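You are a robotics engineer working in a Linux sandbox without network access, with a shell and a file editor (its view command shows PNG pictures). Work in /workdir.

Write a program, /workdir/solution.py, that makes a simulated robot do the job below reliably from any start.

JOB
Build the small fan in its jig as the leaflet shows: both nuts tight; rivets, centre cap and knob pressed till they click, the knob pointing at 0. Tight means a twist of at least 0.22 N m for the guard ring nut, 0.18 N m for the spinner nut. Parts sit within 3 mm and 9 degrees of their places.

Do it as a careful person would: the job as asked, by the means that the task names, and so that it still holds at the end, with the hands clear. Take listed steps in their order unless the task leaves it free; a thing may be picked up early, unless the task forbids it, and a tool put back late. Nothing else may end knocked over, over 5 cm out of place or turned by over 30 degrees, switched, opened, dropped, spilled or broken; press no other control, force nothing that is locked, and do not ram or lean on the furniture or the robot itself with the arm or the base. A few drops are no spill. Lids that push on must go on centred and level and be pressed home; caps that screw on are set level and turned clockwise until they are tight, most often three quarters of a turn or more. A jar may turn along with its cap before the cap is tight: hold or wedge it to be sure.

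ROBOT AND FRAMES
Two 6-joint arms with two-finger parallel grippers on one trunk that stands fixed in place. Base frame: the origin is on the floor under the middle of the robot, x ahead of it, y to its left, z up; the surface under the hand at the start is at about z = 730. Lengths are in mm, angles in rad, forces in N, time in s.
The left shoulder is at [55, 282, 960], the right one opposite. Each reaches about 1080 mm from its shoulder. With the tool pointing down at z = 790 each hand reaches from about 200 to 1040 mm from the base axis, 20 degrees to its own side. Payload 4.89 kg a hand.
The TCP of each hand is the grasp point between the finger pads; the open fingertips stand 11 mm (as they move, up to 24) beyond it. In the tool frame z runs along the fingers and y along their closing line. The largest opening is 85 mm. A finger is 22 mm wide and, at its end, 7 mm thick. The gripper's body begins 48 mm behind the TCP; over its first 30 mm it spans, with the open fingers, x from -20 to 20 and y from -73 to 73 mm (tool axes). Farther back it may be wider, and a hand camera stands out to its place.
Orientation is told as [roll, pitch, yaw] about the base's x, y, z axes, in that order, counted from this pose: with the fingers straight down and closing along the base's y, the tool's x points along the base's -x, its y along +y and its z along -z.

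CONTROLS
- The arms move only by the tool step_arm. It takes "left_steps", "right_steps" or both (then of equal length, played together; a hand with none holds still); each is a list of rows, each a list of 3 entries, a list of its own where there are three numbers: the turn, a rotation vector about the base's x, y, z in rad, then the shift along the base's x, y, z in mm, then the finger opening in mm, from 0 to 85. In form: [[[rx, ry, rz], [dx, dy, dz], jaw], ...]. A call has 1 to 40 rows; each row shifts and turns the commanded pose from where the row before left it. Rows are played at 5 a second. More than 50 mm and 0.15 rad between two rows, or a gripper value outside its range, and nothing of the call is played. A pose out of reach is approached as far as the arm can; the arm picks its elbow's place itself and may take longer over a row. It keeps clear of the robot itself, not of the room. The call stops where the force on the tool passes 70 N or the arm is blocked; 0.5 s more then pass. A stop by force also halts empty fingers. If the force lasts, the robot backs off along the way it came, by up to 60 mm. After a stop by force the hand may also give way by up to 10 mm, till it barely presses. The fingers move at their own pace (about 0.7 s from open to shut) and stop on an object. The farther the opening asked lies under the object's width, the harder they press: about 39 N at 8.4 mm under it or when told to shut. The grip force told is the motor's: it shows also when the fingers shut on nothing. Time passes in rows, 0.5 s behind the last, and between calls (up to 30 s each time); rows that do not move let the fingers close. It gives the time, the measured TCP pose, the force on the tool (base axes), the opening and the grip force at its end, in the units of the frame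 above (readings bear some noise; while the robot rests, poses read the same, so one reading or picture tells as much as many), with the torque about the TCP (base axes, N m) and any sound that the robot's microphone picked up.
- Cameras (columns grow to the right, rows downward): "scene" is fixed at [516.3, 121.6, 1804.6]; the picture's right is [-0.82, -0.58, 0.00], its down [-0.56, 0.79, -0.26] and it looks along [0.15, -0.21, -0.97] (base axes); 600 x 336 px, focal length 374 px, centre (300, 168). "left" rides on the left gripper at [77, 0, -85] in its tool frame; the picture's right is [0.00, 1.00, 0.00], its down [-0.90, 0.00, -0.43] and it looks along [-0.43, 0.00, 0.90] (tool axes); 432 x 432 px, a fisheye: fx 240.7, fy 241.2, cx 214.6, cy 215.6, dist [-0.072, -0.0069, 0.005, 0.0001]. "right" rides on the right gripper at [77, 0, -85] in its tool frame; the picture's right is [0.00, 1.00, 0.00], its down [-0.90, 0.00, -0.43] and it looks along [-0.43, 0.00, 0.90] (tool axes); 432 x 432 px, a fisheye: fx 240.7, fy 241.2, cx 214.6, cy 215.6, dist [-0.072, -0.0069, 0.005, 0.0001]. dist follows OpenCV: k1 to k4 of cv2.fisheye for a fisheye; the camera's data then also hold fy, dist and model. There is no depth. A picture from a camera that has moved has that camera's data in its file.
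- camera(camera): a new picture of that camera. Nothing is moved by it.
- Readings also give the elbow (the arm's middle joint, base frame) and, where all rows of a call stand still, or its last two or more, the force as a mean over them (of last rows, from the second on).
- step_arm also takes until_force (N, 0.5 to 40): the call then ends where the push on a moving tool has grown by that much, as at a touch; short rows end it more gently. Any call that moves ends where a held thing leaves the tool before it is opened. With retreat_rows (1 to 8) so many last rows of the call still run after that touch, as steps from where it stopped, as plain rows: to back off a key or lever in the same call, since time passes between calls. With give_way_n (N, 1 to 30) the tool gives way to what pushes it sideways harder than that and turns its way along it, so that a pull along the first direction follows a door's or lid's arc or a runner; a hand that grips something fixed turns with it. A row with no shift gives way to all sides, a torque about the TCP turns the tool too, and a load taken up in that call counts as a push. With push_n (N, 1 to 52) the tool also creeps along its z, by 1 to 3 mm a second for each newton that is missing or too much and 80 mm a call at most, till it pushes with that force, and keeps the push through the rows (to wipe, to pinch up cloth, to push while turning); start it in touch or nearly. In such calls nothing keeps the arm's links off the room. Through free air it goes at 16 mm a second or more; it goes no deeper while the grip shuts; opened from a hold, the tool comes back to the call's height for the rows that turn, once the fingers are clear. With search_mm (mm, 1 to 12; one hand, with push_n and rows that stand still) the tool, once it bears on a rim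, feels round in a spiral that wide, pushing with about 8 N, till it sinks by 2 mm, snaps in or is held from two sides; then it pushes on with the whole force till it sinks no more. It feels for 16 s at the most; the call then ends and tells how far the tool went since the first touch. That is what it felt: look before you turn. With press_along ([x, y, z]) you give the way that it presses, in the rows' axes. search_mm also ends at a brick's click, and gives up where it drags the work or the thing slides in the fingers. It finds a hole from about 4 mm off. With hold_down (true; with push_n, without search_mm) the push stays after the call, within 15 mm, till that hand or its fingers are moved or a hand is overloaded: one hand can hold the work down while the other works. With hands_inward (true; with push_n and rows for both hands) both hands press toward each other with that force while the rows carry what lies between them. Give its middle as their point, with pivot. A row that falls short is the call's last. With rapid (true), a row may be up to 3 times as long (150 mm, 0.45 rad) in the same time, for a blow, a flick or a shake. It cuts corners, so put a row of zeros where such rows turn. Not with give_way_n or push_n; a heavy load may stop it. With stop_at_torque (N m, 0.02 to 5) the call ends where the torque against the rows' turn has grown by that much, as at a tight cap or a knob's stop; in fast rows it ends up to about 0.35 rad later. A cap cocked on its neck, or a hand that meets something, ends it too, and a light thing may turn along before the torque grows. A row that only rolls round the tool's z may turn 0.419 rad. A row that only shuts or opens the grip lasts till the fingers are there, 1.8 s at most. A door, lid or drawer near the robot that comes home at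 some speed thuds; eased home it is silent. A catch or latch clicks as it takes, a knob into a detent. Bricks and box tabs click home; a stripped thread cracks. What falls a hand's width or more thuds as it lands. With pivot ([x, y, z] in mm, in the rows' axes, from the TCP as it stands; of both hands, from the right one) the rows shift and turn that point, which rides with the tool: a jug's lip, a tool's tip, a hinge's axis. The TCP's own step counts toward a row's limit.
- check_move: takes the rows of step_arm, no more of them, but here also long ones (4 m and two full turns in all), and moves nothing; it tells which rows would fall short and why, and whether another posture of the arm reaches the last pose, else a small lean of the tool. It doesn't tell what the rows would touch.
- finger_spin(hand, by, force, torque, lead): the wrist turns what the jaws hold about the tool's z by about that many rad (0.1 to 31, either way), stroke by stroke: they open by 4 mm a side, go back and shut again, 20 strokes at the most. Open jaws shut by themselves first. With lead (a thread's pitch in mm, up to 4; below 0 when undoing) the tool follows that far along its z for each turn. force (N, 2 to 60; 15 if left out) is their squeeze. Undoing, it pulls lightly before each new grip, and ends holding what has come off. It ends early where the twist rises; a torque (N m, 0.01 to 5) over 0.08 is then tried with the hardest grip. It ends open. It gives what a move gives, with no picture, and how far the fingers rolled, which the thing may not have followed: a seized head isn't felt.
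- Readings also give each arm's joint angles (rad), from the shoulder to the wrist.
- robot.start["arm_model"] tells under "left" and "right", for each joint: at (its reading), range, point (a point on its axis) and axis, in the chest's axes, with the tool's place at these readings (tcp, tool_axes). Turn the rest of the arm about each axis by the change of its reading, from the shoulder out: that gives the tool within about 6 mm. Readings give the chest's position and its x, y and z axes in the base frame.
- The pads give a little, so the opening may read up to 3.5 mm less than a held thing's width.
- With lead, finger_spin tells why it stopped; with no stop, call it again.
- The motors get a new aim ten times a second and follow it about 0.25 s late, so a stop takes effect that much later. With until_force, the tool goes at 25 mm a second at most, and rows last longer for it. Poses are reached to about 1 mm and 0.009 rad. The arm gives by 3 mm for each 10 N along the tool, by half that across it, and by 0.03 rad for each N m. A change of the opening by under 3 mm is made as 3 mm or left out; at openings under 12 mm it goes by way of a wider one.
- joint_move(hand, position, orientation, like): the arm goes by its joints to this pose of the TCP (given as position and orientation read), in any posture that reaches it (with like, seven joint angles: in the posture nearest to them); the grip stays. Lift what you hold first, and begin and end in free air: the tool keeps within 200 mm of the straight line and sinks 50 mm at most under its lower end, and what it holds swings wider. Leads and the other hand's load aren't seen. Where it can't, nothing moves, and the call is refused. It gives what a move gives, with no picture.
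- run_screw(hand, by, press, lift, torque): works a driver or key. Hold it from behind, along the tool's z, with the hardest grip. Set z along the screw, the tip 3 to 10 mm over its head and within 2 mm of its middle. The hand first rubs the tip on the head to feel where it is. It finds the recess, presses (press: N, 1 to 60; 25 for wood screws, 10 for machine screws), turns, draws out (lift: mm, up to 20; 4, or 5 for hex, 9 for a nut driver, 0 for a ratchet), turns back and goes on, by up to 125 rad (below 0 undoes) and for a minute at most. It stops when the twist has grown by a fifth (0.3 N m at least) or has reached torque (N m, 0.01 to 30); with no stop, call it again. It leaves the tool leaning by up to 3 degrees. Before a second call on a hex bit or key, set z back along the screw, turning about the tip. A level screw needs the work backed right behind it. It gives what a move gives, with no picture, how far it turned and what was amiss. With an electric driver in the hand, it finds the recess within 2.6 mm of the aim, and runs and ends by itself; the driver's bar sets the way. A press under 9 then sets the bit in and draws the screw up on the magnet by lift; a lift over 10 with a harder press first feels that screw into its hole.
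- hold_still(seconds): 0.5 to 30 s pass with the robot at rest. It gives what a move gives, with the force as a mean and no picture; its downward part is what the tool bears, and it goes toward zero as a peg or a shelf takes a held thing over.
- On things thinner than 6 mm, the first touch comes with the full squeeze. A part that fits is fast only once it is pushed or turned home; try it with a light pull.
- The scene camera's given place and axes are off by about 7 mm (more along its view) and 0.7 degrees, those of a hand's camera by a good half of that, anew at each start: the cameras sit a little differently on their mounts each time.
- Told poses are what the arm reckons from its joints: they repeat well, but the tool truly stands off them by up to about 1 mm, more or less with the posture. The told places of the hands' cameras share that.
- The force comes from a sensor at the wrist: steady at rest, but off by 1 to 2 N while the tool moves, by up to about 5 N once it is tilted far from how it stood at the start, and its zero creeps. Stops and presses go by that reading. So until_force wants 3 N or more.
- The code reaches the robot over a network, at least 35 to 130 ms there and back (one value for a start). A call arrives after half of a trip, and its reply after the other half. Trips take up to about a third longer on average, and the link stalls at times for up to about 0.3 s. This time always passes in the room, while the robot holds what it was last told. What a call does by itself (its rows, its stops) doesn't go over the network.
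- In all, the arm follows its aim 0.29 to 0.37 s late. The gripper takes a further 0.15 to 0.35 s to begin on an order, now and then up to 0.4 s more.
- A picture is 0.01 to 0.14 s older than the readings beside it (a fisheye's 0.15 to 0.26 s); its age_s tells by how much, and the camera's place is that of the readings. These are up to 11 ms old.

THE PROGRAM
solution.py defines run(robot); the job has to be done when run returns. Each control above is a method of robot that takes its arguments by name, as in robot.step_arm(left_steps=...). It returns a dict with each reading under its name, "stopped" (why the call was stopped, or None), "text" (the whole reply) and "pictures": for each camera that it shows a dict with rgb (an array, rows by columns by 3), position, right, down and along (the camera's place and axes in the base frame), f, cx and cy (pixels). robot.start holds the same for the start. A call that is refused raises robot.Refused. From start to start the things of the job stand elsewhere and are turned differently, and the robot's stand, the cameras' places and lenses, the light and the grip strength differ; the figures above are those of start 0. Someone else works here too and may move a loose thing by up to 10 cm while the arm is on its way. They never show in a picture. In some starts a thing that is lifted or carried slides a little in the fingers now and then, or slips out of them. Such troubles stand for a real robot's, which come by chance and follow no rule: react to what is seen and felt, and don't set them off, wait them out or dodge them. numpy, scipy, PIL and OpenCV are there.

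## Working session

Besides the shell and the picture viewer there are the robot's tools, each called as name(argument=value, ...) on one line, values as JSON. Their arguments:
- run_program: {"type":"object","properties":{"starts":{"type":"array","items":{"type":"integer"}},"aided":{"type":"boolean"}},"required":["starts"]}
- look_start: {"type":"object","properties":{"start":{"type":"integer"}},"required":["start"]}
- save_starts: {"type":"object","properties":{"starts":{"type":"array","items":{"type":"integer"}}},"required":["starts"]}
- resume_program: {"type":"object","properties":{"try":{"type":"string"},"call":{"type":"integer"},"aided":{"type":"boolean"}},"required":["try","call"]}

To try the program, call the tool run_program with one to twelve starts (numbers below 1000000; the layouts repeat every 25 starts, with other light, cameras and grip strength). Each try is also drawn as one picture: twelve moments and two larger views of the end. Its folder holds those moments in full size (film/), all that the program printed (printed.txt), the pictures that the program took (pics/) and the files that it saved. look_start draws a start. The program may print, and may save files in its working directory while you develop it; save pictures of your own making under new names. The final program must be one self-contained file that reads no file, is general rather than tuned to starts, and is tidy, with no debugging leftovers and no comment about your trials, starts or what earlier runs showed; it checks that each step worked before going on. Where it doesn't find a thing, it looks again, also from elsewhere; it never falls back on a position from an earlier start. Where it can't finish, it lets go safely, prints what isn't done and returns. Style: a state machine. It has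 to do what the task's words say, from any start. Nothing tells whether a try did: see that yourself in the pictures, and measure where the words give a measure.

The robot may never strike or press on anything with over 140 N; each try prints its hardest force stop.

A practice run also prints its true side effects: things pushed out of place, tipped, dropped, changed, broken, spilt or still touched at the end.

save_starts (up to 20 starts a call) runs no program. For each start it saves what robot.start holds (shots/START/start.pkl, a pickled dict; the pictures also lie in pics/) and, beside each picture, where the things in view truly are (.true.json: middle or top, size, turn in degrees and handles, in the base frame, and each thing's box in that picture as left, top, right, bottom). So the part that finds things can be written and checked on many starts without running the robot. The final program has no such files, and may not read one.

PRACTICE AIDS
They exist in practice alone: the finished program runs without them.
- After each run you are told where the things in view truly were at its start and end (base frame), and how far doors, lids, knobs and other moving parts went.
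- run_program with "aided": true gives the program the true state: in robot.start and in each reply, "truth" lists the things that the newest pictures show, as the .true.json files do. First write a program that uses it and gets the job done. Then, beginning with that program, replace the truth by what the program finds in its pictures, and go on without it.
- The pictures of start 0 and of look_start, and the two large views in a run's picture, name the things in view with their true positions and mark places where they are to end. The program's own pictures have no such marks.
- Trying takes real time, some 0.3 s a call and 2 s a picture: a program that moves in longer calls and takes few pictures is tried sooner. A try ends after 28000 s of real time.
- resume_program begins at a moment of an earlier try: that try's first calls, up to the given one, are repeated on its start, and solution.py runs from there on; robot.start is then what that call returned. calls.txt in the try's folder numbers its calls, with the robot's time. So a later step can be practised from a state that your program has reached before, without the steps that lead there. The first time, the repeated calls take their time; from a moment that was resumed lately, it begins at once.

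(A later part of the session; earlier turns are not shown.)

```bash
cd /workdir && cat src/h_plan.py
```

```text
# ---------------------------------------------------------------- planning a grasp

# way: from the pick to where the hand starts, if it reaches in under the basket; else it comes from above.
Plan = namedtuple("Plan", "cost hand grasp pick opening goal way", defaults=(None,))
APPROACH = 24.0
# Ways to come down on a part: what it costs, the room left beside other things, and beside the part.
APPROACHES = ((0.0, 5.0, 7.0), (0.3, 2.0, 4.0), (0.9, 0.7, 2.0))
LETTING_GO = 8.0


def backed(T, way):
    """The tool's pose that far up, but not across the closing line of its fingers."""
    return shifted(T, way * unit(UP - T[2, 1] * T[:3, 1]))


def on_way(plan, T, length):
    """The tool's pose that far back from T along the way by which the plan approaches."""
    return backed(T, length) if plan.way is None else shifted(T, unit(plan.way) * length)


def ranked(cell, hand, tools, headroom):
    """The numbers of the tool poses that the hand reaches from above, each with its cost, cheapest first."""
    costs = []
    for k, T in enumerate(tools):
        tried = sum(distance(T, B) < 8 and np.linalg.norm(difference(T, B)[1]) < 0.3 for B in cell.blocked)
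        if tried < 2 and cell.reaches(hand, T) and cell.reaches(hand, backed(T, headroom)):
            posture = hand.reach.solve(T)
            costs.append((0.06 * abs(posture.roll) + 0.3 * np.arccos(min(1.0, -T[2, 2]))
                          + 0.01 * max(0.0, 30 - min(posture[:3])) + 0.6 * tried, k))
    return sorted(costs)


def first_clear(cell, hand, tools, order, opening, rings, margin):
    for cost, k in order:
        if all(cell.clearance(hand, backed(tools[k], way), opening, rings, margin - cell.daring) > 1.2 - cell.daring
               for way in (0, 10)):
            return cost, k
    return np.inf, None


def plan_put(cell, hand, grasp, goals, headroom, rings):
    """The cheapest of the goals at which the hand can let go of a part that it holds so, with its cost."""
    tools = [raised(P @ grasp.tool, grasp.short) for P in goals]
    cost, k = first_clear(cell, hand, tools, ranked(cell, hand, tools, headroom - grasp.short),
                          grasp.width + LETTING_GO, rings, 1.2)
    return cost, None if k is None else goals[k]


def plan_move(cell, found, goals, headroom, building, rings=None):
    """The cheapest grasp with which a hand takes the part to one of the goals, or None."""
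    part, rings = found.part, cell.rings(without=found) if rings is None else rings
    lies, best = part.turns(found.pose), Plan(np.inf, *[None] * 5)
    grasps = [grasp for grasp in part.grasps(found.pose) if grasp.builds or not building]
    for grasp in sorted(grasps, key=lambda grasp: grasp.cost):
        if grasp.cost >= best.cost:
            break
        picks = [P @ grasp.tool for P in lies]
        for hand, hand_cost in cell.hands_for(found):
            order = ranked(cell, hand, picks, APPROACH)
            if first_clear(cell, hand, picks, order, grasp.width + 2 * APPROACHES[-1][2], rings, 0.7)[1] is None:
                continue
            put_cost, goal = plan_put(cell, hand, grasp, goals, headroom, rings)
            base = grasp.cost + put_cost + hand_cost
            for extra, margin, gap in APPROACHES:
                if base + extra >= best.cost:
                    break
                opening = grasp.width + 2 * gap
                cost, pick = first_clear(cell, hand, picks, order, opening, rings, margin)
                if base + extra + cost < best.cost:
                    best = Plan(base + extra + cost, hand, grasp, picks[pick], opening, goal)
    return best if best.hand else None


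def free_places(cell, found, roomy=False):
    """Level poses on free stretches of the board, nearest first."""
    part, roomy = found.part, roomy or found.part is RIVET
    inset, spacing = min(part.radius, 40.0) + 12, 45 if roomy else 20
    grid = np.array([(x, y, BOARD_TOP) for x in np.arange(BOARD_X[0] + inset, BOARD_X[1] - inset, spacing)
                     for y in np.arange(inset - BOARD_Y, BOARD_Y - inset, spacing)])
    places = apply(cell.jig, grid)
    room = part.radius + (45 if roomy else 18)
    free = cell.ground(places, cell.rings(without=found), room) < places[:, 2] + 0.5
    return [pose(place) for place in sorted(places[free], key=lambda place: np.linalg.norm(place - centre_of(found)))]


def resting(found, floor):
    """The poses in which the part may be set down on the floor."""
    return [T for P in found.part.rests(floor, found.pose) for T in found.part.turns(P)]


def plan_halt(cell, found, goals, headroom):
    """A move to a free place from where the part can go on to one of the goals, or None."""
    part, rings = found.part, cell.rings(without=found)

    def roomy(P):
        plan = plan_move(cell, Found(part, part.settled(P), 1.0), goals, headroom, True, rings)
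        return plan and plan.opening - plan.grasp.width > 13

    for floor in free_places(cell, found)[:8 if part is RIVET else 200]:
        onward = [P for P in part.rests(floor, found.pose) if roomy(P)]
        plan = onward and plan_move(cell, found, [T for P in onward for T in part.turns(P)], APPROACH, False)
        if plan:
            return plan
    return None


def nip_grasps(found):
    """All grasps from above in which the fingers close on the part and pass the rest of it."""
    up, skin = found.pose[2, :3], found.part.skin()
    for nip in found.part.nips():
        tip, upright = fingertip(nip.width), unit(up - (up @ nip.across) * nip.across)
        for y, lean in product((nip.across, -nip.across), np.arange(-1.1, 1.11, 0.22)):
            z = turn(y * lean) @ -upright
            for cost, side, depth in ((0.0, 0, 7), (0.2, 0, 4), (0.3, 7, 3), (0.3, -7, 3)) * int(z @ up < -0.42):
                tool = pose(nip.point, np.c_[np.cross(y, z), y, z]) @ pose([-side, 0, depth - tip])
                q = apply(inverse(tool), np.vstack([skin - way * upright for way in (0, 8, 16, 24)]))
                beyond = np.abs(q[:, 1]) - nip.width / 2
                if not np.any((np.abs(q[:, 0]) < 12) & (q[:, 2] < tip + 0.5) & (beyond < 16)
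                              & ((beyond > 1) | (q[:, 2] < -40))):
                    yield Grasp(nip.cost + cost + 0.5 * abs(up @ y) + 0.2 * lean ** 2, tool, nip.width, False)


def best_lie(part, grasp, lies):
    """The cheapest of the lies that the board leaves the hand room for: its cost, its up, and the hand's shortfall."""
    costs, ups = map(np.array, zip(*lies))
    points = hull(round(grasp.width + LETTING_GO))
    lowest = np.min(apply(grasp.tool, points) @ ups.T + 0.06 * np.minimum(points[:, 2:], 0), 0)
    short = np.maximum(0.0, np.min(part.body() @ ups.T, 0) + 2.0 - lowest)
    lean = np.arccos(np.clip(-ups @ grasp.tool[:3, 2], -1, 1))
    costs = np.where((short < 7) & (lean < 1.25), costs + 0.1 * short + 0.35 * lean ** 2, np.inf)
    best = np.argmin(costs)
    return costs[best], ups[best], short[best]


def laid(part, floor, up):
    """The part's poses, at any turn, in which it just touches the floor with that direction of it pointing up."""
    tilt = turn(unit(np.cross(up, UP) + [1e-9, 0, 0]) * np.arccos(np.clip(up[2], -1, 1)))
    points = part.body() @ tilt.T
    lying = pose(-np.r_[points[:, :2].mean(0), points[:, 2].min()], tilt)
    return [floor @ pose(yaw=yaw) @ lying for yaw in np.arange(16) * np.pi / 8]


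def way_in(cell, found, hand, T, opening, rings, margin):
    """What it costs the hand to get to the part at T, and its shallow way out if that is under the basket."""
    order = ranked(cell, hand, [T], APPROACH)
    cost = first_clear(cell, hand, [T], order, opening, rings, margin)[0]
    if cost < np.inf or not order or not cell.is_below(found) or T[2, 2] < -0.9:
        return cost, None
    back, load = unit(-T[:3, 2] * [1, 1, 0]), apply(inverse(T) @ found.pose, found.part.body())
    for way in np.arange(0, 200, 12.0)[:, None] * unit(back + 0.35 * UP):
        there = shifted(T, way)
        if (cell.clearance_below(there, opening, found, margin - cell.daring) < 1.2 - cell.daring
                or not cell.reaches(hand, there)):
            break
        if way[2] > 10 and cell.clearance(hand, there, opening, rings, 16.0, load) > 2:
            return order[0][0] + 1.0, way
    return np.inf, None


def plan_righting(cell, found):
    """A move, with any grasp, that leaves the part on a free place and as near to upright as can be, or None."""
    part, rings, options = found.part, cell.rings(without=found), []
    lies = part.lies() + [(4.5, found.pose[2, :3])]
    for grasp in nip_grasps(found):
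        lie_cost, up, short = best_lie(part, grasp, lies)
        pick = found.pose @ grasp.tool
        for hand, hand_cost in cell.hands_for(found) * int(lie_cost < np.inf):
            for extra, margin, gap in APPROACHES:
                opening = min(OPEN, grasp.width + 2 * gap)
                cost, way = way_in(cell, found, hand, pick, opening, rings, margin)
                if cost < np.inf:
                    options.append(Plan(grasp.cost + lie_cost + hand_cost + extra + cost, hand,
                                        grasp._replace(short=short), pick, opening, up, way))
                    break
    places = (free_places(cell, found, True) + free_places(cell, found))[:16]
    for plan, floor in product(sorted(options, key=lambda plan: plan.cost)[:40], places):
        _, goal = plan_put(cell, plan.hand, plan.grasp, laid(part, floor, plan.goal), APPROACH, rings)
        if goal is not None:
            return plan._replace(goal=goal)
    return None


def drag_shifts(cell, found):
    """The level shifts for which the part has room, each with its cost: how much stands around it then."""
    centre, skin, rings = centre_of(found), apply(found.pose, found.part.skin()), cell.rings(without=found)
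    around = np.vstack([heading(np.arange(12) * np.pi / 6) * radius for radius in (20, 35, 50, 70)])
    beside = cell.rings(without=found, built=not cell.is_below(found))

    def sunk(shift):
        return np.max(cell.ground(skin + shift, beside) - skin[:, 2])

    options = []
    for way, length in product(heading(np.arange(16) * np.pi / 8), (15.0, 30.0, 50.0, 70.0)):
        end = centre + way * length
        if (all(sunk(way * part) < max(0.0, sunk(0.0)) + 2 + 0.2 * part for part in np.arange(5, length + 1, 5))
                and apply(inverse(cell.jig), end)[0] > BOARD_X[0]):
            crowding = np.mean(np.clip(cell.ground(end + around, rings) - end[2], 0, 60))
            options.append((0.1 * crowding + 0.004 * length, way * length))
    return sorted(options, key=lambda option: option[0])


def drag_tools(found):
    """The tool's poses in which its shut fingertips bear on the part from above, each with its cost."""
    centre, skin, tip = centre_of(found), apply(found.pose, found.part.skin()), fingertip(0)
    cells = np.round(skin[:, :2] / 12)
    tops = [max(skin[np.all(cells == key, 1)], key=lambda point: point[2]) for key in np.unique(cells, axis=0)]
    for top, yaw, lean in product(tops, np.arange(16) * np.pi / 8, (0.0, 0.35, -0.35, -0.7, -0.9, -1.1)):
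        T = pinch(top + 0.15 * (centre - top) * [1, 1, 0], yaw, lean, 0, 9.0 * np.sign(lean))
        x, y, z = apply(inverse(T), np.vstack([skin, skin - UP * 10])).T
        if not np.any((np.abs(x) < 11.5) & (z < tip - 2.5) & (np.abs(y) < 8 + 0.4 * (tip - z))):
            yield 0.01 * np.linalg.norm(top - centre), T


def plan_drag(cell, found):
    """A way to press on the part and draw it to where there is more room for a grasp, or None."""
    rings, shifts, best = cell.rings(without=found), drag_shifts(cell, found), Plan(np.inf, *[None] * 5)
    for (tool_cost, T), hand in product(drag_tools(found), (cell.left, cell.right)[:2 * bool(shifts)]):
        cost, way = way_in(cell, found, hand, T, 0.0, rings, 1.5)
        for shift_cost, shift in shifts:
            if tool_cost + cost + shift_cost >= best.cost:
                break
            path = [shifted(T, shift * share) for share in (1.0, 0.75, 0.5, 0.25)]
            if all(cell.reaches(hand, there) and 1.2 - cell.daring < (
                    cell.clearance(hand, there, 0, rings, 1.5) if way is None
                    else cell.clearance_below(there, 0, found, 1.5)) for there in path):
                grasp = Grasp(0.0, inverse(found.pose) @ T, 0.0, False)
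                best = Plan(tool_cost + cost + shift_cost, hand, grasp, T, 0.0, shifted(found.pose, shift), way)
    return best if best.hand else None


def plan_aside(cell, found):
    """A move to a free place well away from the guards' seat, or None."""
    places = [floor for floor in free_places(cell, found) if not by_guard(cell, floor[:3, 3], 75.0)]
    plans = (plan_move(cell, found, resting(found, floor), APPROACH, False) for floor in places[:20])
    return next((plan for plan in plans if plan), None)


def plan_press(cell, top, rings):
    """The hand that presses best on that point with its shut fingertips, and its pose."""
    tools = [pinch(top + UP * 2 * np.sin(lean), yaw, lean, 0, 9.0 * (lean > 0))
             for lean in np.arange(0, 0.7, 0.12) for yaw in np.arange(24) * np.pi / 12]
    options = []
    for hand in (cell.right, cell.left):
        cost, k = first_clear(cell, hand, tools, ranked(cell, hand, tools, 10.0), 0, rings, 0.5)
        if k is not None:
            options.append((cost + 0.03 * (distance(hand.aim, tools[k]) > 250), hand, tools[k]))
    if not options:
        raise Setback("its top is out of reach")
    return min(options, key=lambda option: option[0])[1:]


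def by_guard(cell, point, margin):
    """Whether the point is under the guards' seat, or within margin of it."""
    return any(np.hypot(point[0] - x, point[1] - y) < outer + margin for x, y, _, outer, _ in BASKET.stack(cell.jig))
```

```bash
cd /workdir && sed -n 1,290p src/i_job.py
```

```text
# ---------------------------------------------------------------- the job

Thread = namedtuple("Thread", "pitch torque")
CLICK = "click"
# How far a part that is let go in its seat may be off: sideways, upward, tilted and turned.
Leeway = namedtuple("Leeway", "aside up tilt turn")
# entry: how far above its seat the part may first meet something.  rest: how far above it the part stands,
# at most, once it has gone in and before it is fastened.
Step = namedtuple("Step", "part entry rest fastening leeway")
STEPS = [Step(BASKET, 48.0, 2.5, None, Leeway(3.0, 2.0, 0.025, 0.016)),
         Step(RING_NUT, 45.0, 15.0, Thread(2.0, 0.34), None),
         Step(HUB, 27.0, 2.5, None, Leeway(3.0, 3.5, 0.1, 0.12)),
         *[Step(BLADE, 17.5, 3.0, None, Leeway(4.5, 5.0, 0.2, 0.12))] * 3,
         Step(SPINNER, 10.0, 9.5, Thread(1.0, 0.29), None),
         Step(GRILLE, 14.0, 3.5, None, Leeway(3.0, 2.0, 0.025, 0.03)),
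         *[Step(RIVET, 16.0, 4.0, CLICK, None)] * 4,
         Step(CAP, 13.0, 3.0, CLICK, Leeway(3.0, 5.0, 0.1, np.pi)),
         Step(KNOB, 14.0, 3.0, CLICK, Leeway(3.0, 5.0, 0.1, 0.09))]
# Each part's seat: the part that it is centred on (else the motor), and its height.
SEATS = {BASKET: (None, 84.0), RING_NUT: (None, 87.0), HUB: (None, 105.0), SPINNER: (HUB, 123.0),
         GRILLE: (BASKET, 127.5), CAP: (GRILLE, 160.0)}
BLADE_SEAT, KNOB_SEAT = np.array([14.7, 0.0, 3.0]), np.array([*DIAL[:2], 46.0])
# A lying rivet's pose in the jig frame as it goes from the right hand to the left.
HANDOVER = pose([-100.0, -180.0, 185.0], turn([-np.pi / 4, 0, 0])) @ pose(yaw=np.pi / 2)
MOST_SETBACKS = 14
TO_SEAT, TO_BOARD, TO_HOLE, TO_LEFT_HAND, INTO_THE_OPEN = "seat", "board", "hole", "left hand", "open"


class Assembly:
    """The state machine.  Each state is a method that returns the next state; a setback leads to `recover`."""

    def __init__(self, robot):
        self.robot, self.cell = robot, Cell(robot)
        self.motor = None                # the jig frame, moved to the motor's axis: the fan has play in its jig
        self.setbacks, self.sweep = 0.0, []      # how much has gone wrong in this step; places still to look at
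        self.fallen, self.ruled_out = set(), []  # kinds of parts that have fallen; places that only looked like them
        self.found = None                # the loose part that is being dealt with
        self.plan = self.errand = self.goal = self.way_out = None
        self.held, self.misfits = None, 0    # its pose in the tool frame, and its failures to go in from this grip

    def run(self, state=None):
        state = state or self.survey
        while state:
            try:
                state = state()
            except (Setback, self.robot.Refused) as trouble:
                print(f"{self.step.part.name if self.step else 'end'}: {trouble}")
                self.setbacks += 1
                state = self.recover if self.setbacks < MOST_SETBACKS + 4 else self.report

    # ---- what is where

    @property
    def step(self):
        return STEPS[len(self.cell.built)] if len(self.cell.built) < len(STEPS) else None

    def wanted(self):
        return Counter(step.part for step in STEPS[len(self.cell.built):])

    def pose_of(self, part):
        return next(found.pose for found in self.cell.built if found.part is part)

    def seats(self):
        """The poses in which the present step's part may end."""
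        part = self.step.part
        if part is BLADE:
            return self.vacant([P @ pose(BLADE_SEAT) for P in HUB.turns(self.pose_of(HUB))])
        if part is RIVET:
            return RIVET.turns(self.holes()[0])
        if part is KNOB:
            return [self.cell.in_jig(KNOB_SEAT)]
        base, height = SEATS[part]
        return part.turns(level(self.pose_of(base) if base else self.motor, self.motor[2, 3] + height))

    def vacant(self, seats):
        taken = [found.pose for found in self.cell.built + self.cell.loose
                 if found.part is self.step.part and found is not self.found]
        return [P for P in seats if all(distance(P, other) > 9 for other in taken)]

    def holes(self):
        """The seats that still lack a rivet, the farthest from the left arm first."""
        return sorted(self.vacant(self.cell.holes()), key=lambda P: -distance(P, pose(self.cell.left.reach.base)))

    def follow_fan(self, views):
        """Move the fan, with all that is built on it and the goal, to where the views show its outer guard."""
        cell = self.cell
        guards = [found for found in cell.built if isinstance(found.part, Guard)]
        if guards and self.step.part not in (GRILLE, KNOB):
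            part, before = guards[-1].part, guards[-1].pose
            P, share = fit_turning(views, part, part.border, before, (2, 2, 0.3, 0.002, 0.002, 0.01), 0.055, search=4)
            if share > 0.3:
                shift = level(P, before[2, 3]) @ inverse(before)
                cell.built = [found._replace(pose=shift @ found.pose) for found in cell.built]
                self.motor, self.goal = pose(apply(shift, self.motor[:3, 3]), cell.jig[:3, :3]), shift @ self.goal

    def view_fan(self):
        """Two views of the part that was put in last."""
        part = self.step.part
        target = apply(self.goal, part.middle) if part is KNOB else self.motor[:3, 3] + UP * POST_TOP
        views = self.cell.look_twice(self.plan.hand, target, max(part.viewing, 170.0), 0.0)
        self.follow_fan(views)
        return views

    def above_seat(self, T):
        """How far the held part is above its goal when the tool is at T."""
        return (T @ self.held)[2, 3] - self.goal[2, 3]

    # ---- handling

    def holding(self):
        width = self.plan.grasp.width
        return width - min(3.6, 0.6 * width) < self.plan.hand.width < width + 3.5

    def check_grip(self):
        if not self.holding():
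            raise Setback(f"the fingers are {self.plan.hand.width:.1f} mm apart, not on the part")

    def lift(self, ways=(3, 7, 12, 18, 26), rest=2):
        hand = self.plan.hand
        hand.glide([self.cell.within_reach(hand, raised(hand.aim, way)) for way in ways], rest)

    def back_out(self):
        """Bring the hand out from under the basket, if it is there."""
        if self.way_out is not None:
            self.plan.hand.move(shifted(self.plan.hand.aim, difference(self.plan.hand.aim, self.way_out)[0]), 8.0)
            self.way_out = None

    def let_go(self, P):
        """Open the fingers and lift them clear; the part is then loose at that pose."""
        hand = self.plan.hand
        part = self.found.part
        self.held, self.found = None, Found(part, P, SURE, part is not RIVET and tilt_of(P) > 0.2)
        self.cell.loose.append(self.found)
        hand.grip(max(hand.width, self.plan.grasp.width + LETTING_GO))
        self.lift()

    def bring(self, height):
        """Carry the held part to that height above its goal, and see how it sits in the fingers."""
        cell, part, hand = self.cell, self.found.part, self.cell.take(self.plan.hand)
        cell.travel(hand, cell.within_reach(hand, raised(self.goal @ inverse(self.held), height)),
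                    apply(self.held, part.body()))
        self.check_grip()
        view = hand.picture()
        self.held = in_hand(view, part, self.edges(), self.held)
        return view

    def edges(self):
        """The part's shape as the camera of the gripping hand sees it."""
        return self.found.part.shape if self.plan.grasp.builds else self.found.part.any_side

    def look_over(self, target):
        view = self.cell.look(self.cell.hand_for(target), target, 280.0)
        self.cell.take_stock(view, self.wanted())
        return view

    def search_from(self, point):
        """Set out to look over the table, beginning at that point."""
        places = [apply(self.cell.jig, [*place, 20.0]) for place in SWEEP]
        first = np.array([*point[:2], places[0][2]])
        self.sweep, self.ruled_out = sorted([first, *places], key=lambda place: np.linalg.norm(place - first)), []

    def known(self):
        return [found for found in self.cell.loose if found.part is self.step.part]

    # ---- states: finding and taking a part

    def survey(self):
        """Find the jig and see what lies around it."""
        cell = self.cell
        cell.survey()
        for number, place in enumerate(SWEEP[:8]):
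            if number < 4 or self.wanted() - Counter(found.part for found in cell.loose):
                self.look_over(apply(cell.jig, [*place, 20.0]))
        cell.unseen, self.motor = 0.0, cell.jig
        return self.find

    def find(self):
        """Choose a loose part of the step's kind, or one that is in the basket's way."""
        cell, part = self.cell, self.step.part
        if self.setbacks >= MOST_SETBACKS:
            return self.finish
        if not self.known() and not self.sweep:
            self.search_from(centre_of(self.found) if self.found else cell.jig[:3, 3])
        if self.sweep and len(self.known()) < self.wanted()[part]:
            return self.search
        in_the_way = [found for found in cell.loose if part is BASKET and self.setbacks < 3 and found.trust > 0.6
                      and not isinstance(found.part, (Guard, Blade)) and by_guard(cell, centre_of(found), 56.0)]
        self.found = max(in_the_way or self.known(), key=lambda found: (
            found.trust * (1 + 2 * found.tumbled) + cell.is_raised(found) - 0.25 * tilt_of(found.pose)))
        return self.examine

    def search(self):
        """Look at the next place for a part that is missing; any unexplained patch of its colour may be it."""
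        cell, part, target = self.cell, self.step.part, self.sweep.pop(0)
        view = self.look_over(target)
        if part is not RIVET and len(self.known()) < self.wanted()[part]:
            places = [place for place in strays(cell, view, part)
                      if all(np.linalg.norm((place - other)[:2]) > 25 for other in self.ruled_out)]
            cell.loose += [Found(part, pose(place - part.heart()), LEAST_TRUST + 0.05 - 0.01 * k, True)
                           for k, place in enumerate(places[:2])]
        if not self.sweep and not self.known():
            self.setbacks += 2
            raise Setback("it is not in sight")
        return self.find

    def examine(self):
        """Measure the chosen part's pose from two sides, and from a third where it may have tumbled."""
        cell, part, centre = self.cell, self.found.part, centre_of(self.found)
        hand = cell.hand_for(centre)
        views = cell.look_twice(hand, centre, part.viewing)
        cell.take_stock(views[-1], self.wanted())
        cell.loose = [other for other in cell.loose if other is not self.found]
        if cell.is_raised(self.found) and part is not RIVET and not self.found.tumbled:
            found = fit_near(views, part, self.found.pose, (4, 4, 4, 0.08, 0.08, 0.1), 8)
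        else:
            found = locate(views, part, part.guesses(cell, centre), 10)
            found = locate(views, part, part.guesses(cell, centre_of(found)), 4) if found.trust > 0.1 else found
        cell.loose = [other for other in cell.loose if not coincide(other, self.found)]
        if part is not RIVET and (self.found.tumbled or part in self.fallen or self.setbacks >= 2):
            spot = blob(cell, views, part, centre)
            views += cell.look_aslant(hand, spot, part.viewing)
            found = reconsider(cell, views, found, blob(cell, views, part, spot))
        if found.trust <= LEAST_TRUST or any(other.part is part and coincide(found, other) for other in cell.built):
            self.setbacks += 0.2 if self.found.tumbled else 0.34
            self.ruled_out.append(centre)
            return self.find
        cell.loose = [other for other in cell.loose
                      if not coincide(found, other) and not (other.tumbled and other.trust <= LEAST_TRUST + 0.05)]
        cell.loose.append(found)
        self.found, self.sweep = found, []
        return self.choose_grasp

    def choose_grasp(self):
        """Plan the move to the seat; where no grasp serves both ends, to a halt on the way."""
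        cell, step, found = self.cell, self.step, self.found
        cell.daring = min(3.0, 0.4 * int(self.setbacks))
        if found.tumbled and not isinstance(found.part, Guard):
            errand, plan = TO_BOARD, plan_righting(cell, found)
        elif found.part is not step.part:
            errand, plan = TO_BOARD, plan_aside(cell, found)
        else:
            lying = step.part is RIVET and tilt_of(found.pose) > 0.5
            goals, headroom = ([cell.jig @ HANDOVER], 0.0) if lying else (self.seats(), step.entry)
            errand, plan = TO_LEFT_HAND if lying else TO_SEAT, plan_move(cell, found, goals, headroom, True)
            if not plan and step.part is RIVET and cell.is_raised(found):
                self.goal = level(found.pose, goals[0][2, 3])
                return self.press_home
            if not plan and step.part is RIVET and not lying:
                errand, plan = TO_HOLE, plan_move(cell, found, RIVET.turns(self.holes()[-1]), headroom, True)
            if not plan:
                errand, plan = TO_BOARD, plan_halt(cell, found, goals, headroom) or plan_righting(cell, found)
        if not plan and not isinstance(found.part, Guard):
            errand, plan = INTO_THE_OPEN, plan_drag(cell, found)
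        if not plan:
            cell.loose = [other for other in cell.loose if other is not found] + [found._replace(trust=0.1)]
            raise Setback("no grasp fits")
        self.errand, self.plan, self.goal = errand, plan, plan.goal
        self.setbacks += {TO_SEAT: 0.0, INTO_THE_OPEN: 1.0}.get(errand, 0.25)
        return self.drag if errand == INTO_THE_OPEN else self.pick

    def close_in(self):
        """Bring the hand close to the part, and look once more: returns the part's pose."""
        cell, part, plan = self.cell, self.found.part, self.plan
        hand, P = cell.take(plan.hand), plan.pick @ inverse(plan.grasp.tool)
        hand.grip(plan.opening)
        if plan.way is None:
            cell.travel(hand, backed(plan.pick, APPROACH), rest=3)
        else:
            self.way_out = shifted(plan.pick, plan.way)
            cell.travel(hand, self.way_out)
            if hand.touch(on_way(plan, plan.pick, APPROACH)[:3, 3] - hand.aim[:3, 3], 6.0, 4.0):
                cell.blocked.append(plan.pick)
                raise Setback("the hand met something on its way in under the basket")
            hand.play([], rest=3)
        views, middle = [hand.picture()], pose(apply(P, part.middle))
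        give = (3, 3, 1, 0.05, 0.05, 0.05) if self.found.tumbled else (3, 3, 0.2, 0.005, 0.005, 0.03)
        seen, share = best_fit(*(fit(views, self.edges(), P, give, (3, 2, 1.5), search, middle) for search in (0, 6)))
        if share < 0.3:
            raise Setback("it is no longer where it was")
        hand.settle(on_way(plan, seen @ plan.grasp.tool, 14.0), 0.7)
        return seen

    def drag(self):
        """Press the shut fingertips on a part that no grasp fits, and draw it into the open."""
        cell, plan, hand = self.cell, self.plan, self.plan.hand
        top = self.close_in() @ plan.grasp.tool
        cell.blocked.append(top)
        if not (hand.touch(top[:3, 3] - hand.aim[:3, 3], 4.0) or hand.touch(-UP * 6.0, 4.0, 1.5)):
```

```bash
cd /workdir && sed -n 291,570p src/i_job.py; cat build.sh; cat dev/main.py; cat dev/e12.py
```

```text
            raise Setback("the fingertips did not meet it")
        start, end = hand.aim, shifted(hand.aim, difference(self.found.pose, plan.goal)[0])
        hand.play([start] * 3 + hand.line(end, 3.0), push_n=4.0, press_along=[0, 0, -1])
        hand.aim = hand.at
        hand.move(raised(hand.aim, 6.0), 2.0)
        if self.way_out is not None:
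            hand.move(raised(start, 5.0), 8.0)
        self.back_out()
        self.lift()
        cell.loose = [other for other in cell.loose if other is not self.found]
        self.found = self.found._replace(pose=plan.goal, tumbled=self.found.part is not RIVET)
        cell.loose.append(self.found)
        return self.examine

    def pick(self):
        """Grip the part and lift it."""
        cell, part, plan, hand = self.cell, self.found.part, self.plan, self.plan.hand
        seen = self.close_in()
        pick = seen @ plan.grasp.tool
        if hand.touch(pick[:3, 3] - hand.aim[:3, 3], 5.0, 2.0) and distance(hand.at, pick) > 2.5:
            cell.blocked.append(pick)
            raise Setback("the fingers met something on the way down")
        shift = (hand.at[:3, 3] - pick[:3, 3]) @ pick[:3, :3] * [1, 0, 1]
        hand.grip(0)
        cell.blocked += [pick] * (not self.holding())
        self.check_grip()
        self.held, self.misfits = inverse(plan.grasp.tool @ pose(shift)), 0
        cell.loose = [other for other in cell.loose if other is not self.found]
        seated = self.step.fastening is CLICK and cell.is_raised(self.found) and not self.found.tumbled
        if seated and hand.touch(UP * 5.0, 4.0, 1.0):
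            self.goal = level(seen, self.seats()[0][2, 3])      # it withstands a light pull: it is home
            if part is KNOB:
                hand.twist(wrap(yaw_of(seen) - yaw_of(cell.jig)), 0.05, stop_at_torque=0.15)
            self.let_go(self.goal)
            return self.accept
        self.back_out()
        self.lift((2, 5, 9, 14, 19, 25, 32), rest=1)
        self.check_grip()
        return self.onward()

    def onward(self):
        """The state that goes on with the held part."""
        return {TO_BOARD: self.lay_down, TO_LEFT_HAND: self.hand_over}.get(self.errand, self.carry)

    def hand_over(self):
        """The left hand takes the rivet by its head, from the right hand that holds it by its shank."""
        cell, giver, taker = self.cell, self.cell.right, self.cell.left
        self.bring(0.0)
        grasp = RIVET.grasps(pose())[0]
        pick = giver.at @ self.held @ pose(yaw=np.pi) @ grasp.tool
        taker.jaw = opening = grasp.width + 14.0
        cell.travel(taker, pick @ pose(-UP * 90))
        taker.move(pick @ pose(-UP * 30), 20.0)
        taker.settle(pick @ pose(-UP * 14), 0.7)
        if taker.touch(pick[:3, 3] - taker.aim[:3, 3], 5.0, 2.0) and distance(taker.at, pick) > 2.5:
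            taker.move(pick @ pose(-UP * 90), 20.0)
            raise Setback("the left hand's fingers met something")
        taker.grip(0)
        if abs(taker.width - grasp.width) > 3.5:
            taker.grip(opening)
            taker.move(pick @ pose(-UP * 90), 20.0)
            raise Setback("the left hand did not get hold of it")
        giver.grip(self.plan.grasp.width + 14.0)
        self.plan, self.held = self.plan._replace(hand=taker, grasp=grasp, opening=opening), inverse(grasp.tool)
        taker.move(pick @ pose(-UP * 60), 10.0)
        return self.choose_hole

    def choose_hole(self):
        """The next hole if the hand reaches it; else any that it reaches, as a halt for the other hand."""
        cell, plan = self.cell, self.plan
        for self.errand, holes in ((TO_SEAT, self.holes()[:1]), (TO_HOLE, self.holes()[1:])):
            _, goal = plan_put(cell, plan.hand, plan.grasp, [P for hole in holes for P in RIVET.turns(hole)],
                               self.step.entry, cell.rings())
            if goal is not None:
                self.goal = goal
                return self.carry
        return self.put_back

    # ---- states: building it in

    def carry(self):
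        """Bring the part over its seat, and see where the seat is now."""
        part = self.step.part
        view = self.bring(self.step.entry + 5.0)
        self.follow_fan([view.past(apply(view.tool @ self.held, part.body()))])
        if part is BLADE:
            for P in [view.tool @ self.held] + [found.pose for found in self.cell.built if found.part is BLADE]:
                view = view.past(apply(P, BLADE.root()))
            self.follow_seat(view, HUB.shape, self.pose_of(HUB), (1.5, 1.5, 0.3, 0.012, 0.012, 0.04), 0)
        if part is KNOB:
            view = view.past(apply(view.tool @ self.held, KNOB.body()))
            self.follow_seat(view, dial_shape, self.goal @ pose(DIAL - KNOB_SEAT), (3, 3, 0.2, 1e-3, 1e-3, 1e-3), 6)
        return self.insert

    def follow_seat(self, view, shape, before, give, search):
        P, share = fit([view], shape, before, give, search=search)
        if share > 0.3:
            self.goal = P @ inverse(before) @ self.goal

    def insert(self):
        """Lower the part into its seat, feeling for the way in if it bears on a rim."""
        step, hand = self.step, self.plan.hand
        hand.clicked, self.misfits = False, self.misfits + 1
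        hand.settle(raised(self.goal @ inverse(self.held), step.entry), 0.4 if step.part is BLADE else 0.7)
        hand.touch(-UP * (step.entry + 2.5), 4.0, 1.5)
        on_post = POST_TOP - RIVET_SEAT + 1.8 if step.part is RIVET else -np.inf
        if self.above_seat(hand.at) > max(step.rest, on_post) or step.part is CAP:
            hand.press(6.0 if step.part is BLADE else 8.0, search_mm=2.0 if step.part is BLADE else 3.5)
        if self.above_seat(hand.at) < on_post:
            self.draw_to_post()
        self.check_grip()
        if self.above_seat(hand.at) > step.rest:
            raise Setback(f"it stands {self.above_seat(hand.at):.1f} mm above its seat")
        if isinstance(step.fastening, Thread):
            return self.screw
        if step.part is RIVET:
            self.goal = level(hand.at @ self.held, self.goal[2, 3])
        self.let_go(raised(self.goal, 2.5 * (step.fastening is CLICK)))
        if step.part is not RIVET:
            return self.inspect
        return self.accept if hand.clicked else self.choose_grasp if self.errand == TO_HOLE else self.press_home

    def draw_to_post(self):
        """A rivet that is through the tabs may bear on the post under them: draw it, and the fan, over the bore."""
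        hand = self.plan.hand
        for _ in range(3):
            ways = (apply(self.cell.jig, POSTS) - (hand.at @ self.held)[:3, 3]) * [1, 1, 0]
            way = min(ways, key=np.linalg.norm)
            if np.linalg.norm(way) < (2.0 if self.above_seat(hand.at) < self.step.rest - 0.5 else 0.8):
                break
            hand.touch(way, 9.0, 1.0)
            hand.touch(-UP * 6.0, 4.0, 1.0)
        if self.above_seat(hand.at) > self.step.rest - 0.5:
            hand.press(14.0, search_mm=2.5)

    def screw(self):
        """Run the nut down its thread stroke by stroke, slowly at the last, then tighten it.

        The strokes are made about the jig's axis, which draws the fan to the middle of the posts.
        """
        hand, thread, width = self.plan.hand, self.step.fastening, self.plan.grasp.width
        hand.move(raised(hand.aim, -1.0))
        for _ in range(16):
            near = self.above_seat(hand.at) < thread.pitch + 0.7
            if not hand.twist(hand.room_to_turn(1), 0.1 if near else 0.35, thread.pitch, stop_at_torque=0.12):
                break
            if self.above_seat(hand.at) < -2.0:
                break
            hand.grip(width + 10.0)
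            hand.move(shifted(hand.aim, (self.cell.jig - hand.aim)[:3, 3] * [1, 1, 0]), rest=0)
            hand.twist(-hand.room_to_turn(-1), 0.4)
            hand.grip(width - 3.0)
        for _ in range(3):
            hand.spin(by=4.0, force=20.0, torque=thread.torque, lead=thread.pitch)
            if hand.stopped:
                break
        gap = self.above_seat(hand.at)
        if "torque asked for" not in hand.stopped or gap > 3.0:
            print(f"{self.step.part.name}: it is not tight, {gap:.1f} mm above its seat")
            return self.unscrew
        self.let_go(self.goal)
        self.view_fan()
        return self.accept

    def unscrew(self):
        """Turn a nut that did not run true back off its thread, to set it on anew."""
        hand, thread = self.plan.hand, self.step.fastening
        self.setbacks += 1
        while self.above_seat(hand.at) < self.step.rest - 1.0:
            before = hand.at
            hand.spin(by=-20.0, force=30.0, lead=-thread.pitch)
            if distance(before, hand.at) < thread.pitch:
                break
        hand.grip(0)
        return self.recover

    def inspect(self):
        """See from two sides that the part sits in its seat."""
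        step, leeway, views = self.step, self.step.leeway, self.view_fan()
        _, P, trust, _ = fit_near(views, step.part, step.part.settled(self.goal), (3, 3, 2, 0.04, 0.05, 0.15), 5)
        if trust < 0.25:
            raise Setback("it cannot be seen in its seat")
        shift, turned = P[:3, 3] - self.goal[:3, 3], abs(wrap(yaw_of(P) - yaw_of(self.goal)))
        if (np.linalg.norm(shift[:2]) > leeway.aside or shift[2] > leeway.up or tilt_of(P) > leeway.tilt
                or turned > leeway.turn + 0.005 * self.setbacks):
            raise Setback("it does not sit true in its seat")
        self.goal = level(P, self.goal[2, 3])
        return self.press_home if step.fastening is CLICK and not self.plan.hand.clicked else self.accept

    def press_home(self):
        """Press on the part's top with the shut fingertips till it clicks."""
        cell = self.cell
        hand, T = plan_press(cell, self.goal[:3, 3] + UP * self.step.part.height, cell.rings(without=self.found))
        self.plan, hand.clicked, hand.jaw = self.plan._replace(hand=cell.take(hand)), False, 0.0
        cell.travel(hand, raised(T, 10.0), rest=5)
        hand.touch(-UP * 13.0, 4.0, 1.5)
        for force in (30.0, 51.0, 52.0):
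            if not hand.clicked:
                hand.press(force)
        self.lift((4, 12, 22))
        if not hand.clicked:
            raise Setback("it did not click")
        if self.step.part is RIVET:
            self.view_fan()
        return self.accept

    def accept(self):
        """The step is done."""
        cell = self.cell
        cell.loose = [other for other in cell.loose if other is not self.found]
        cell.built.append(Found(self.step.part, self.goal, SURE))
        self.found, self.setbacks, self.sweep, cell.blocked = None, 0.0, [], []
        return self.find if self.step else self.finish

    # ---- states: setting down, recovering and ending

    def lay_down(self):
        """Set the held part down at its goal on the board."""
        hand = self.plan.hand
        self.misfits += 1
        self.bring(18.0)
        hand.settle(raised(self.goal @ inverse(self.held), 14.0), 0.7)
        hand.touch(-UP * (17.5 - self.plan.grasp.short), 4.0, 1.5)
        self.let_go(self.found.part.settled(self.goal))
        return self.find

    def put_back(self):
        """Choose a place for the held part, to let go of it and take it anew."""
        cell, plan, part = self.cell, self.plan, self.found.part
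        grasp = plan.grasp._replace(tool=inverse(self.held))
        held = Found(part, plan.hand.at @ self.held, SURE)
        floors = free_places(cell, held)[:30]
        for goals in ([part.turns(self.found.pose)] * (not self.found.tumbled)
                      + [resting(held, floor) for floor in floors]
                      + [laid(part, floor, held.pose[2, :3]) for floor in floors]):
            _, goal = plan_put(cell, plan.hand, grasp, goals, APPROACH, cell.rings())
            if goal is not None:
                self.errand, self.goal = TO_BOARD, goal
                return self.lay_down
        raise Setback("there is no place to put it down")

    def recover(self):
        """Get the hand clear, then try again from where things stand, or give up."""
        if self.motor is None:
            return self.survey if self.setbacks < 3 else self.finish
        if self.step and self.plan:
            hand = self.plan.hand
            hand.play([], rest=4)
            if self.held is not None and not self.holding():
                self.found, self.held = Found(self.found.part, hand.at @ self.held, 0.5), None
                self.fallen.add(self.found.part)
                self.search_from(centre_of(self.found))
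                if distance(self.found.pose, self.goal) < self.step.entry + 12:
                    self.cell.loose.append(self.found._replace(pose=self.goal))
            if self.held is None:
                hand.grip(max(hand.width, self.plan.opening) if hand.width > 1 else 0)
            self.back_out()
            hand.play([self.cell.within_reach(hand, raised(hand.aim, way)) for way in (3, 7, 12, 18, 26)], rest=2)
        if self.held is not None:
            return self.onward() if self.misfits < 2 and self.setbacks < MOST_SETBACKS else self.put_back
        return self.find if self.step else self.finish

    def finish(self):
        for hand in (self.cell.right, self.cell.left):
            self.cell.park(hand)
        return self.report

    def report(self):
        missing = [step.part.name for step in STEPS[len(self.cell.built):]]
        print("Not done: " + ", ".join(missing) if missing else "The fan is built.")


def run(robot):
    Assembly(robot).run()
#!/bin/bash
# build.sh [dev files]: without one, the plain program
cd /workdir
if [ -n "$1" ]; then cat src/*.py dev/harness.py dev/main.py $(for f in "$@"; do [ $f != dev/main.py ] && echo $f; done) > solution.py; else cat src/*.py > solution.py; fi
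python3 - <<'P'
import ast,builtins,symtable
s=open('/workdir/solution.py').read(); t=symtable.symtable(s,'s','exec')
known={x.get_name() for x in t.get_symbols() if x.is_assigned() or x.is_imported() or x.is_namespace()}|set(dir(builtins))
def walk(t):
    for x in t.get_symbols():
        if x.is_global() and x.is_referenced() and x.get_name() not in known: print('UNDEFINED',x.get_name(),'in',t.get_name())
    for c in t.get_children(): walk(c)
walk(t); print('built',s.count('\n'),'lines')
P
NAMES={BASKET:'white guard basket',RING_NUT:'guard ring nut',HUB:'rotor hub',BLADE:'rotor blade',SPINNER:'spinner nut',GRILLE:'green-rimmed grille',RIVET:'push rivet',CAP:'centre cap',KNOB:'dial knob'}
PARTS={p.name:p for p in NAMES}
_pid=_P.persistent_id
_P.persistent_id=lambda s,o: 'part:'+o.name if isinstance(o,Part) else _pid(s,o)
def restore(robot, run, n):
    import glob
    d=glob.glob('/workdir/runs/'+run)[0]; spy=Spy(robot,n)
    class U(pickle.Unpickler):
        def persistent_load(s,k): return spy if k=='spy' else PARTS[k[5:]] if k.startswith('part:') else globals()[k]
    a,_=U(open(d+'/ck%04d.pkl'%n,'rb')).load(); return a
def vs_truth(a,part,P):
    L=[t for t in (a.robot.truth or []) if t['name']==NAMES[part]]; c=apply(P,[38,0,4] if part is BLADE else UP*part.height/2)
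    s='%s@%s t%.0f'%(part.name,apply(inverse(a.cell.jig),c).round(1).tolist(),np.degrees(tilt_of(P)))
    if not L: return s
    t=min(L,key=lambda t:np.linalg.norm(t['centre']-c))
    y=np.degrees(wrap(yaw_of(P)-np.radians(t['yaw']+90*(part is not BLADE)),2*np.pi/part.folds)) if part.folds else 0
    return s+' err%s truetilt %s dyaw %.0f'%((c-t['centre']).round(1).tolist(),t['tilt'],y)
def inj(a,P): return apply(inverse(a.cell.jig),P[:3,3]).round().tolist()
def _wrap(name):
    f=getattr(Assembly,name)
    def g(self,*A,**K):
        note('STATE',name,'n',self.robot.n,'t%.0f'%self.robot.last['time'])
        if name in('find','examine','choose_grasp','carry','recover') and (name!='examine' or 1): checkpoint(self,name)
        try: r=f(self,*A,**K)
        except (Setback,self.robot.Refused) as e: note('SETBACK',name,self.robot.n,e); raise
        if name=='examine': note('EXAM',r.__name__,'%.2f'%self.found.trust,'T'*self.found.tumbled,'n',self.robot.n,vs_truth(self,self.found.part,self.found.pose))
        if name=='survey': note('LOOSE',[(x.part.name,round(float(x.trust),2),apply(inverse(self.cell.jig),centre_of(x))[:2].round().tolist()) for x in self.cell.loose])
        if name=='choose_grasp':
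            p=self.plan; d=lambda T:'%.0f/%.0f'%(np.degrees(np.arccos(min(1,-T[2,2]))),np.degrees(p.hand.reach.solve(T).roll))
            note('PLAN',p.hand.name,'cost %.2f w %.0f open %.0f'%(p.cost,p.grasp.width,p.opening),'pick',d(p.pick),'put',d(p.goal@p.grasp.tool),self.errand,'tilt %.0f'%np.degrees(tilt_of(p.goal)),inj(self,p.goal))
        if name=='carry': note('HELD',vs_truth(self,self.found.part,self.plan.hand.at@self.held),'vs plan',np.r_[difference(inverse(self.plan.grasp.tool),self.held)].round(2).tolist())
        return r
    g.__name__=name; setattr(Assembly,name,g)
for _n in 'survey find search examine choose_grasp drag pick hand_over choose_hole carry insert screw unscrew inspect press_home lay_down put_back recover finish'.split(): _wrap(_n)
_accept=Assembly.accept
def _acc(self):
    F=[(t['centre'],t['yaw']) for t in self.robot.truth or [] if t['name']=='small fan body']
    note('DONE',len(self.cell.built),'t%.0f'%self.robot.last['time'],vs_truth(self,self.step.part,self.goal),'fan',apply(inverse(self.cell.jig),self.motor[:3,3])[:2].round(1),'%.1f'%np.degrees(yaw_of(([self.cell.jig]+[x.pose for x in self.cell.built if x.part is BASKET])[-1])-yaw_of(self.cell.jig)),F); return _accept(self)
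Assembly.accept=_acc
_fit=fit
def fit(views,shape,guess,sigma,reaches=(4,3,2,1.5),search=0,about=None):
    P,sh=_fit(views,shape,guess,sigma,reaches,search,about); fr=sys._getframe(1); who=fr.f_code.co_name
    while who in('<genexpr>','fit_turning','fit_near'): fr=fr.f_back; who=fr.f_code.co_name
    if who not in('locate','spot_jig','refit'):
        note('FIT',who,[v.n for v in views],'share %.2f'%sh,np.r_[difference(guess,P)].round(2).tolist())
        nm=getattr(getattr(shape,'__self__',None),'name','dial'); pickle.dump((nm,guess,P,[v.n for v in views]),open('fit%04d_%s_%s.pkl'%(views[0].n,who,nm[:3]),'wb'))
    return P,sh
def run(robot):
    if RESUME: a=restore(robot,*RESUME[:2]); a.run(getattr(a,RESUME[2]))
    else: Assembly(Spy(robot)).run()
RESUME=None

# ---- the real job with drops injected into the carries
import random
DROPS=dict(basket=.35,nut=.35,hub=.35,blade=.35,spinner=.35,grille=.35,rivet=0.2,cap=.35,knob=.35); ROWS=(2,9)
def drop_travel(a, k):
    hand=a.plan.hand; cell=a.cell; part=a.found.part; rows=[]; cell.take(hand)
    hand.glide=lambda path,rest=2: rows.extend(path)
    try: cell.travel(hand, cell.within_reach(hand, raised(a.goal @ inverse(a.held), a.step.entry+5)), apply(a.held, part.body()))
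    finally: del hand.glide
    k=min(k,len(rows)-1); out=[]; wide=min(85.0,a.plan.grasp.width+14)
    for j,T in enumerate(rows[:k+2]):
        shift,rot=difference(hand.aim,T); out.append([rot.round(3).tolist(),shift.round(1).tolist(),0.0 if j<k-2 else wide]); hand.aim=T
    hand.read(a.robot.step_arm(**{hand.name+'_steps':out})); hand.aim=hand.at; hand.jaw=wide; hand.play([],rest=3); hand.grip(0)
_carry=Assembly.carry
def carry(self):
    done=self.__dict__.setdefault('injected',set()); n=len(self.cell.built); rng=random.Random(int(self.cell.jig[0,3]*1000)+n)
    key=[k for k in DROPS if k in self.step.part.name][-1]
    if n not in done and rng.random()<DROPS[key]:
        done.add(n); k=rng.randint(*ROWS); drop_travel(self,k); self.robot.camera(camera='scene')
        L=[(apply(inverse(self.cell.jig),t['centre']).round().tolist(),t['tilt']) for t in self.robot.truth if t['name']==NAMES[self.step.part]]
        note('DROP',self.step.part.name,'row',k,'n',self.robot.n,'hand',inj(self,self.plan.hand.at),L); raise Setback('injected drop')
    return _carry(self)
Assembly.carry=carry
```

```bash
cd /workdir && cat dev/harness.py; cat dev/lg.sh dev/sum.sh dev/dr.sh; ls dev runs | tail -70; ls runs/026_start210/ck* | tr '\n' ' '; df -h /workdir | tail -1
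```

```text
# ================= development harness (not part of the final program)
import pickle, os, sys, time as _time
np.set_printoptions(suppress=True, linewidth=200, precision=2)
LOG = open('log.txt', 'w', buffering=1)
def note(*a): print(*a, file=LOG)
class Spy:
    def __init__(s, robot, n=0): s.r = robot; s.n = n; s.start = robot.start; s.Refused = robot.Refused; s.truth = robot.start.get('truth'); s.last = robot.start; s.start.setdefault('arm_model', pickle.load(open('/workdir/shots/0/start.pkl','rb'))['arm_model'])
    def __getattr__(s, name):
        def call(**kw):
            r = getattr(s.r, name)(**kw); s.n += 1
            if 'truth' in r: s.truth = r['truth']
            if name == 'camera': note('#%d camera %s' % (s.n, kw['camera'])); return r
            if name == 'check_move': note('#%d check_move' % s.n, r['text'][:200]); return r
            s.last = r
            h = kw.get('hand') or ('left' if 'left_steps' in kw else 'right' if 'right_steps' in kw else getattr(s, 'h', 'right')); s.h = h
            o = {k: (np.round(v, 2).tolist() if not isinstance(v, (str, bool)) else v) for k, v in kw.items() if not k.endswith('_steps') and k != 'hand'}
            rows = kw.get(h + '_steps'); d = '' if rows is None else '%dr d%s j%.0f' % (len(rows), np.round(np.sum([q[1] for q in rows], 0), 1).tolist(), rows[-1][2])
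            extra = [l for l in r['text'].split('\n') if not l.startswith(('left_', 'right_', 'time', 'chest', 'left joints', 'right joints'))]
            f = lambda v: ','.join('%g' % x for x in v)
            note('#%d t%.0f %s %s %s %s-> %s o %s F %s T %s w %g/%.0f %s' % (s.n, r['time'], h[0].upper(), '' if name == 'step_arm' else name, d, o or '', f(r[h + '_position']), f(r[h + '_orientation']), f(r[h + '_wrist_force']), f(r[h + '_torque']), r[h + '_grip_width'], r[h + '_finger_force'], ' | '.join(extra)))
            return r
        return call
    def __getstate__(s): return {}
    def __setstate__(s, d): pass
_picture = Hand.picture
def _spy_picture(self):
    v = _picture(self); v.n = self.robot.n
    pickle.dump(dict(name=self.name, rgb=v.rgb, told=v.told, mount=self.mount, at=self.at, width=self.width, focal=v.focal, centre=v.centre, dist=v.dist, truth=self.robot.truth), open('v%04d.pkl' % v.n, 'wb'))
    return v
Hand.picture = _spy_picture
def truth_of(robot, name): return [t for t in robot.truth if t['name'] == name]
class _P(pickle.Pickler):
    def persistent_id(s, o):
        if isinstance(o, Spy): return 'spy'
        if (isinstance(o, type) or callable(o) and hasattr(o, '__code__')) and getattr(o, '__qualname__', '') in globals() and globals()[o.__qualname__] is o and o.__module__ == Spy.__module__: return o.__qualname__
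def checkpoint(c, label='', extra=None):
    n = c.robot.n
    with open('ck%04d.pkl' % n, 'wb') as f: _P(f).dump((c, extra))
    pass
def restore(robot, run, n):
    import glob
    d = glob.glob('/workdir/runs/%03d_*' % run)[0]; spy = Spy(robot, n)
    class U(pickle.Unpickler):
        def persistent_load(s, k): return spy if k == 'spy' else globals()[k]
    c, extra = U(open(d + '/ck%04d.pkl' % n, 'rb')).load()
    return spy, c, extra
def true_pose(robot, name, k=0):
    t = truth_of(robot, name)[k]; note('TRUTH', name, t['centre'], t['yaw'], t['tilt'])
    return pose(np.array(t['centre'], float) - UP * t['size'][2] / 2, yaw=np.radians(t['yaw'] + 90))
def dev_pick(c, h, P, z, width, yaw=0.0, lean=0.0, jaw=0, extra=16):
    """grip part at P (bottom frame) with the fingertips at height z over its bottom"""
    G = tool_pose([0, 0, z], yaw, lean) @ pose([0, 0, -fingertip(width)])
    W = pose(P[:3, 3]) @ G
    h.grip(width + extra); c.travel(h, raised(W, 35)); h.picture()
    h.move(W, stride=6, until_force=8); h.grip(jaw); h.picture(); h.move(raised(h.aim, 40), stride=10, rest=2); h.picture()
    return inverse(P) @ W
def spin(h, **kw):
    h.read(h.robot.finger_spin(hand=h.name, **kw)); h.aim = h.at; h.jaw = h.width
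_play = Hand.play
def _spy_play(self, *a, **k):
    r = _play(self, *a, **k); d, w = difference(self.aim, self.at)
    if np.abs(d).max() > 0.9 or np.abs(w).max() > 0.01: note('   off aim', d.round(1), w.round(3).tolist())
    return r
Hand.play = _spy_play
#!/bin/bash
# lg.sh rundir [from call] [to call] [width]
grep -v "^left_\|^right_\|^chest\| camera \(left\|right\)\|^time" /workdir/runs/$1/log.txt | sed 's/the commanded pose now lies.*//; s/the force on the tool changed by as much as was asked/TOUCH/; s/stopped in row/row/; s/ (\(right\|left\) hand)//' | awk -v n=${2:-0} -v m=${3:-99999} 'BEGIN{p=(n==0)} /^#/{k=substr($1,2)+0; if(k>=n)p=1; if(k>m)p=0} p' | cut -c1-${4:-330}
#!/bin/bash
grep -E "^(SETBACK|PLAN|EXAM|HELD|DONE|FIT|LOOSE|DROP)" /workdir/runs/$1/log.txt | cut -c1-${2:-190}
#!/bin/bash
# dr.sh rundir [from call]: drops and what followed
grep -E "^(SETBACK|PLAN|EXAM|DONE|DROP|STATE search)" /workdir/runs/$1/log.txt | sed -E 's/^(DONE [0-9]+ t[0-9]+).*/\1/; s/stopped in row [0-9]+ \((left|right) hand\)://; s/; the commanded.*//; s/ dyaw 0$//; s/choose_grasp (0\.|2\.)/\1/; s/\.0([],])/\1/g; s/, /,/g' | cut -c1-${2:-150}
geo.py
harness.py
lg.sh
main.py
mont.py
mv.py
off.py
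sim.py
sum.sh
view.py

runs:
002_start1
004_start10
005_start10
006_start3
007_start3
008_start18
009_start18
010_start18
011_start10
012_start10
013_start10
014_start10
015_start10
016_start10
017_start10
018_start28
018_start34
018_start36
018_start39
018_start44
018_start48
019_start10
019_start2
019_start9
020_start2
021_start2
022_start100
022_start101
022_start102
022_start103
022_start107
022_start114
023_start100
023_start101
023_start102
023_start103
023_start104
023_start108
023_start111
023_start114
023_start115
023_start118
023_start121
023_start123
024_start105
024_start106
024_start109
024_start110
025_start130
025_start131
025_start134
025_start135
026_start205
026_start206
026_start209
026_start210
026_start212
026_start213
runs/026_start210/ck0033.pkl runs/026_start210/ck0038.pkl runs/026_start210/ck0049.pkl runs/026_start210/ck0052.pkl runs/026_start210/ck0055.pkl runs/026_start210/ck0063.pkl runs/026_start210/ck0070.pkl runs/026_start210/ck0081.pkl runs/026_start210/ck0085.pkl runs/026_start210/ck0096.pkl runs/026_start210/ck0099.pkl runs/026_start210/ck0102.pkl runs/026_start210/ck0110.pkl runs/026_start210/ck0113.pkl runs/026_start210/ck0121.pkl runs/026_start210/ck0124.pkl runs/026_start210/ck0132.pkl runs/026_start210/ck0135.pkl runs/026_start210/ck0143.pkl runs/026_start210/ck0146.pkl runs/026_start210/ck0154.pkl runs/026_start210/ck0157.pkl runs/026_start210/ck0165.pkl runs/026_start210/ck0168.pkl runs/026_start210/ck0176.pkl runs/026_start210/ck0179.pkl runs/026_start210/ck0187.pkl runs/026_start210/ck0190.pkl /dev/vda        252G  4.8G   77G   6% /
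```

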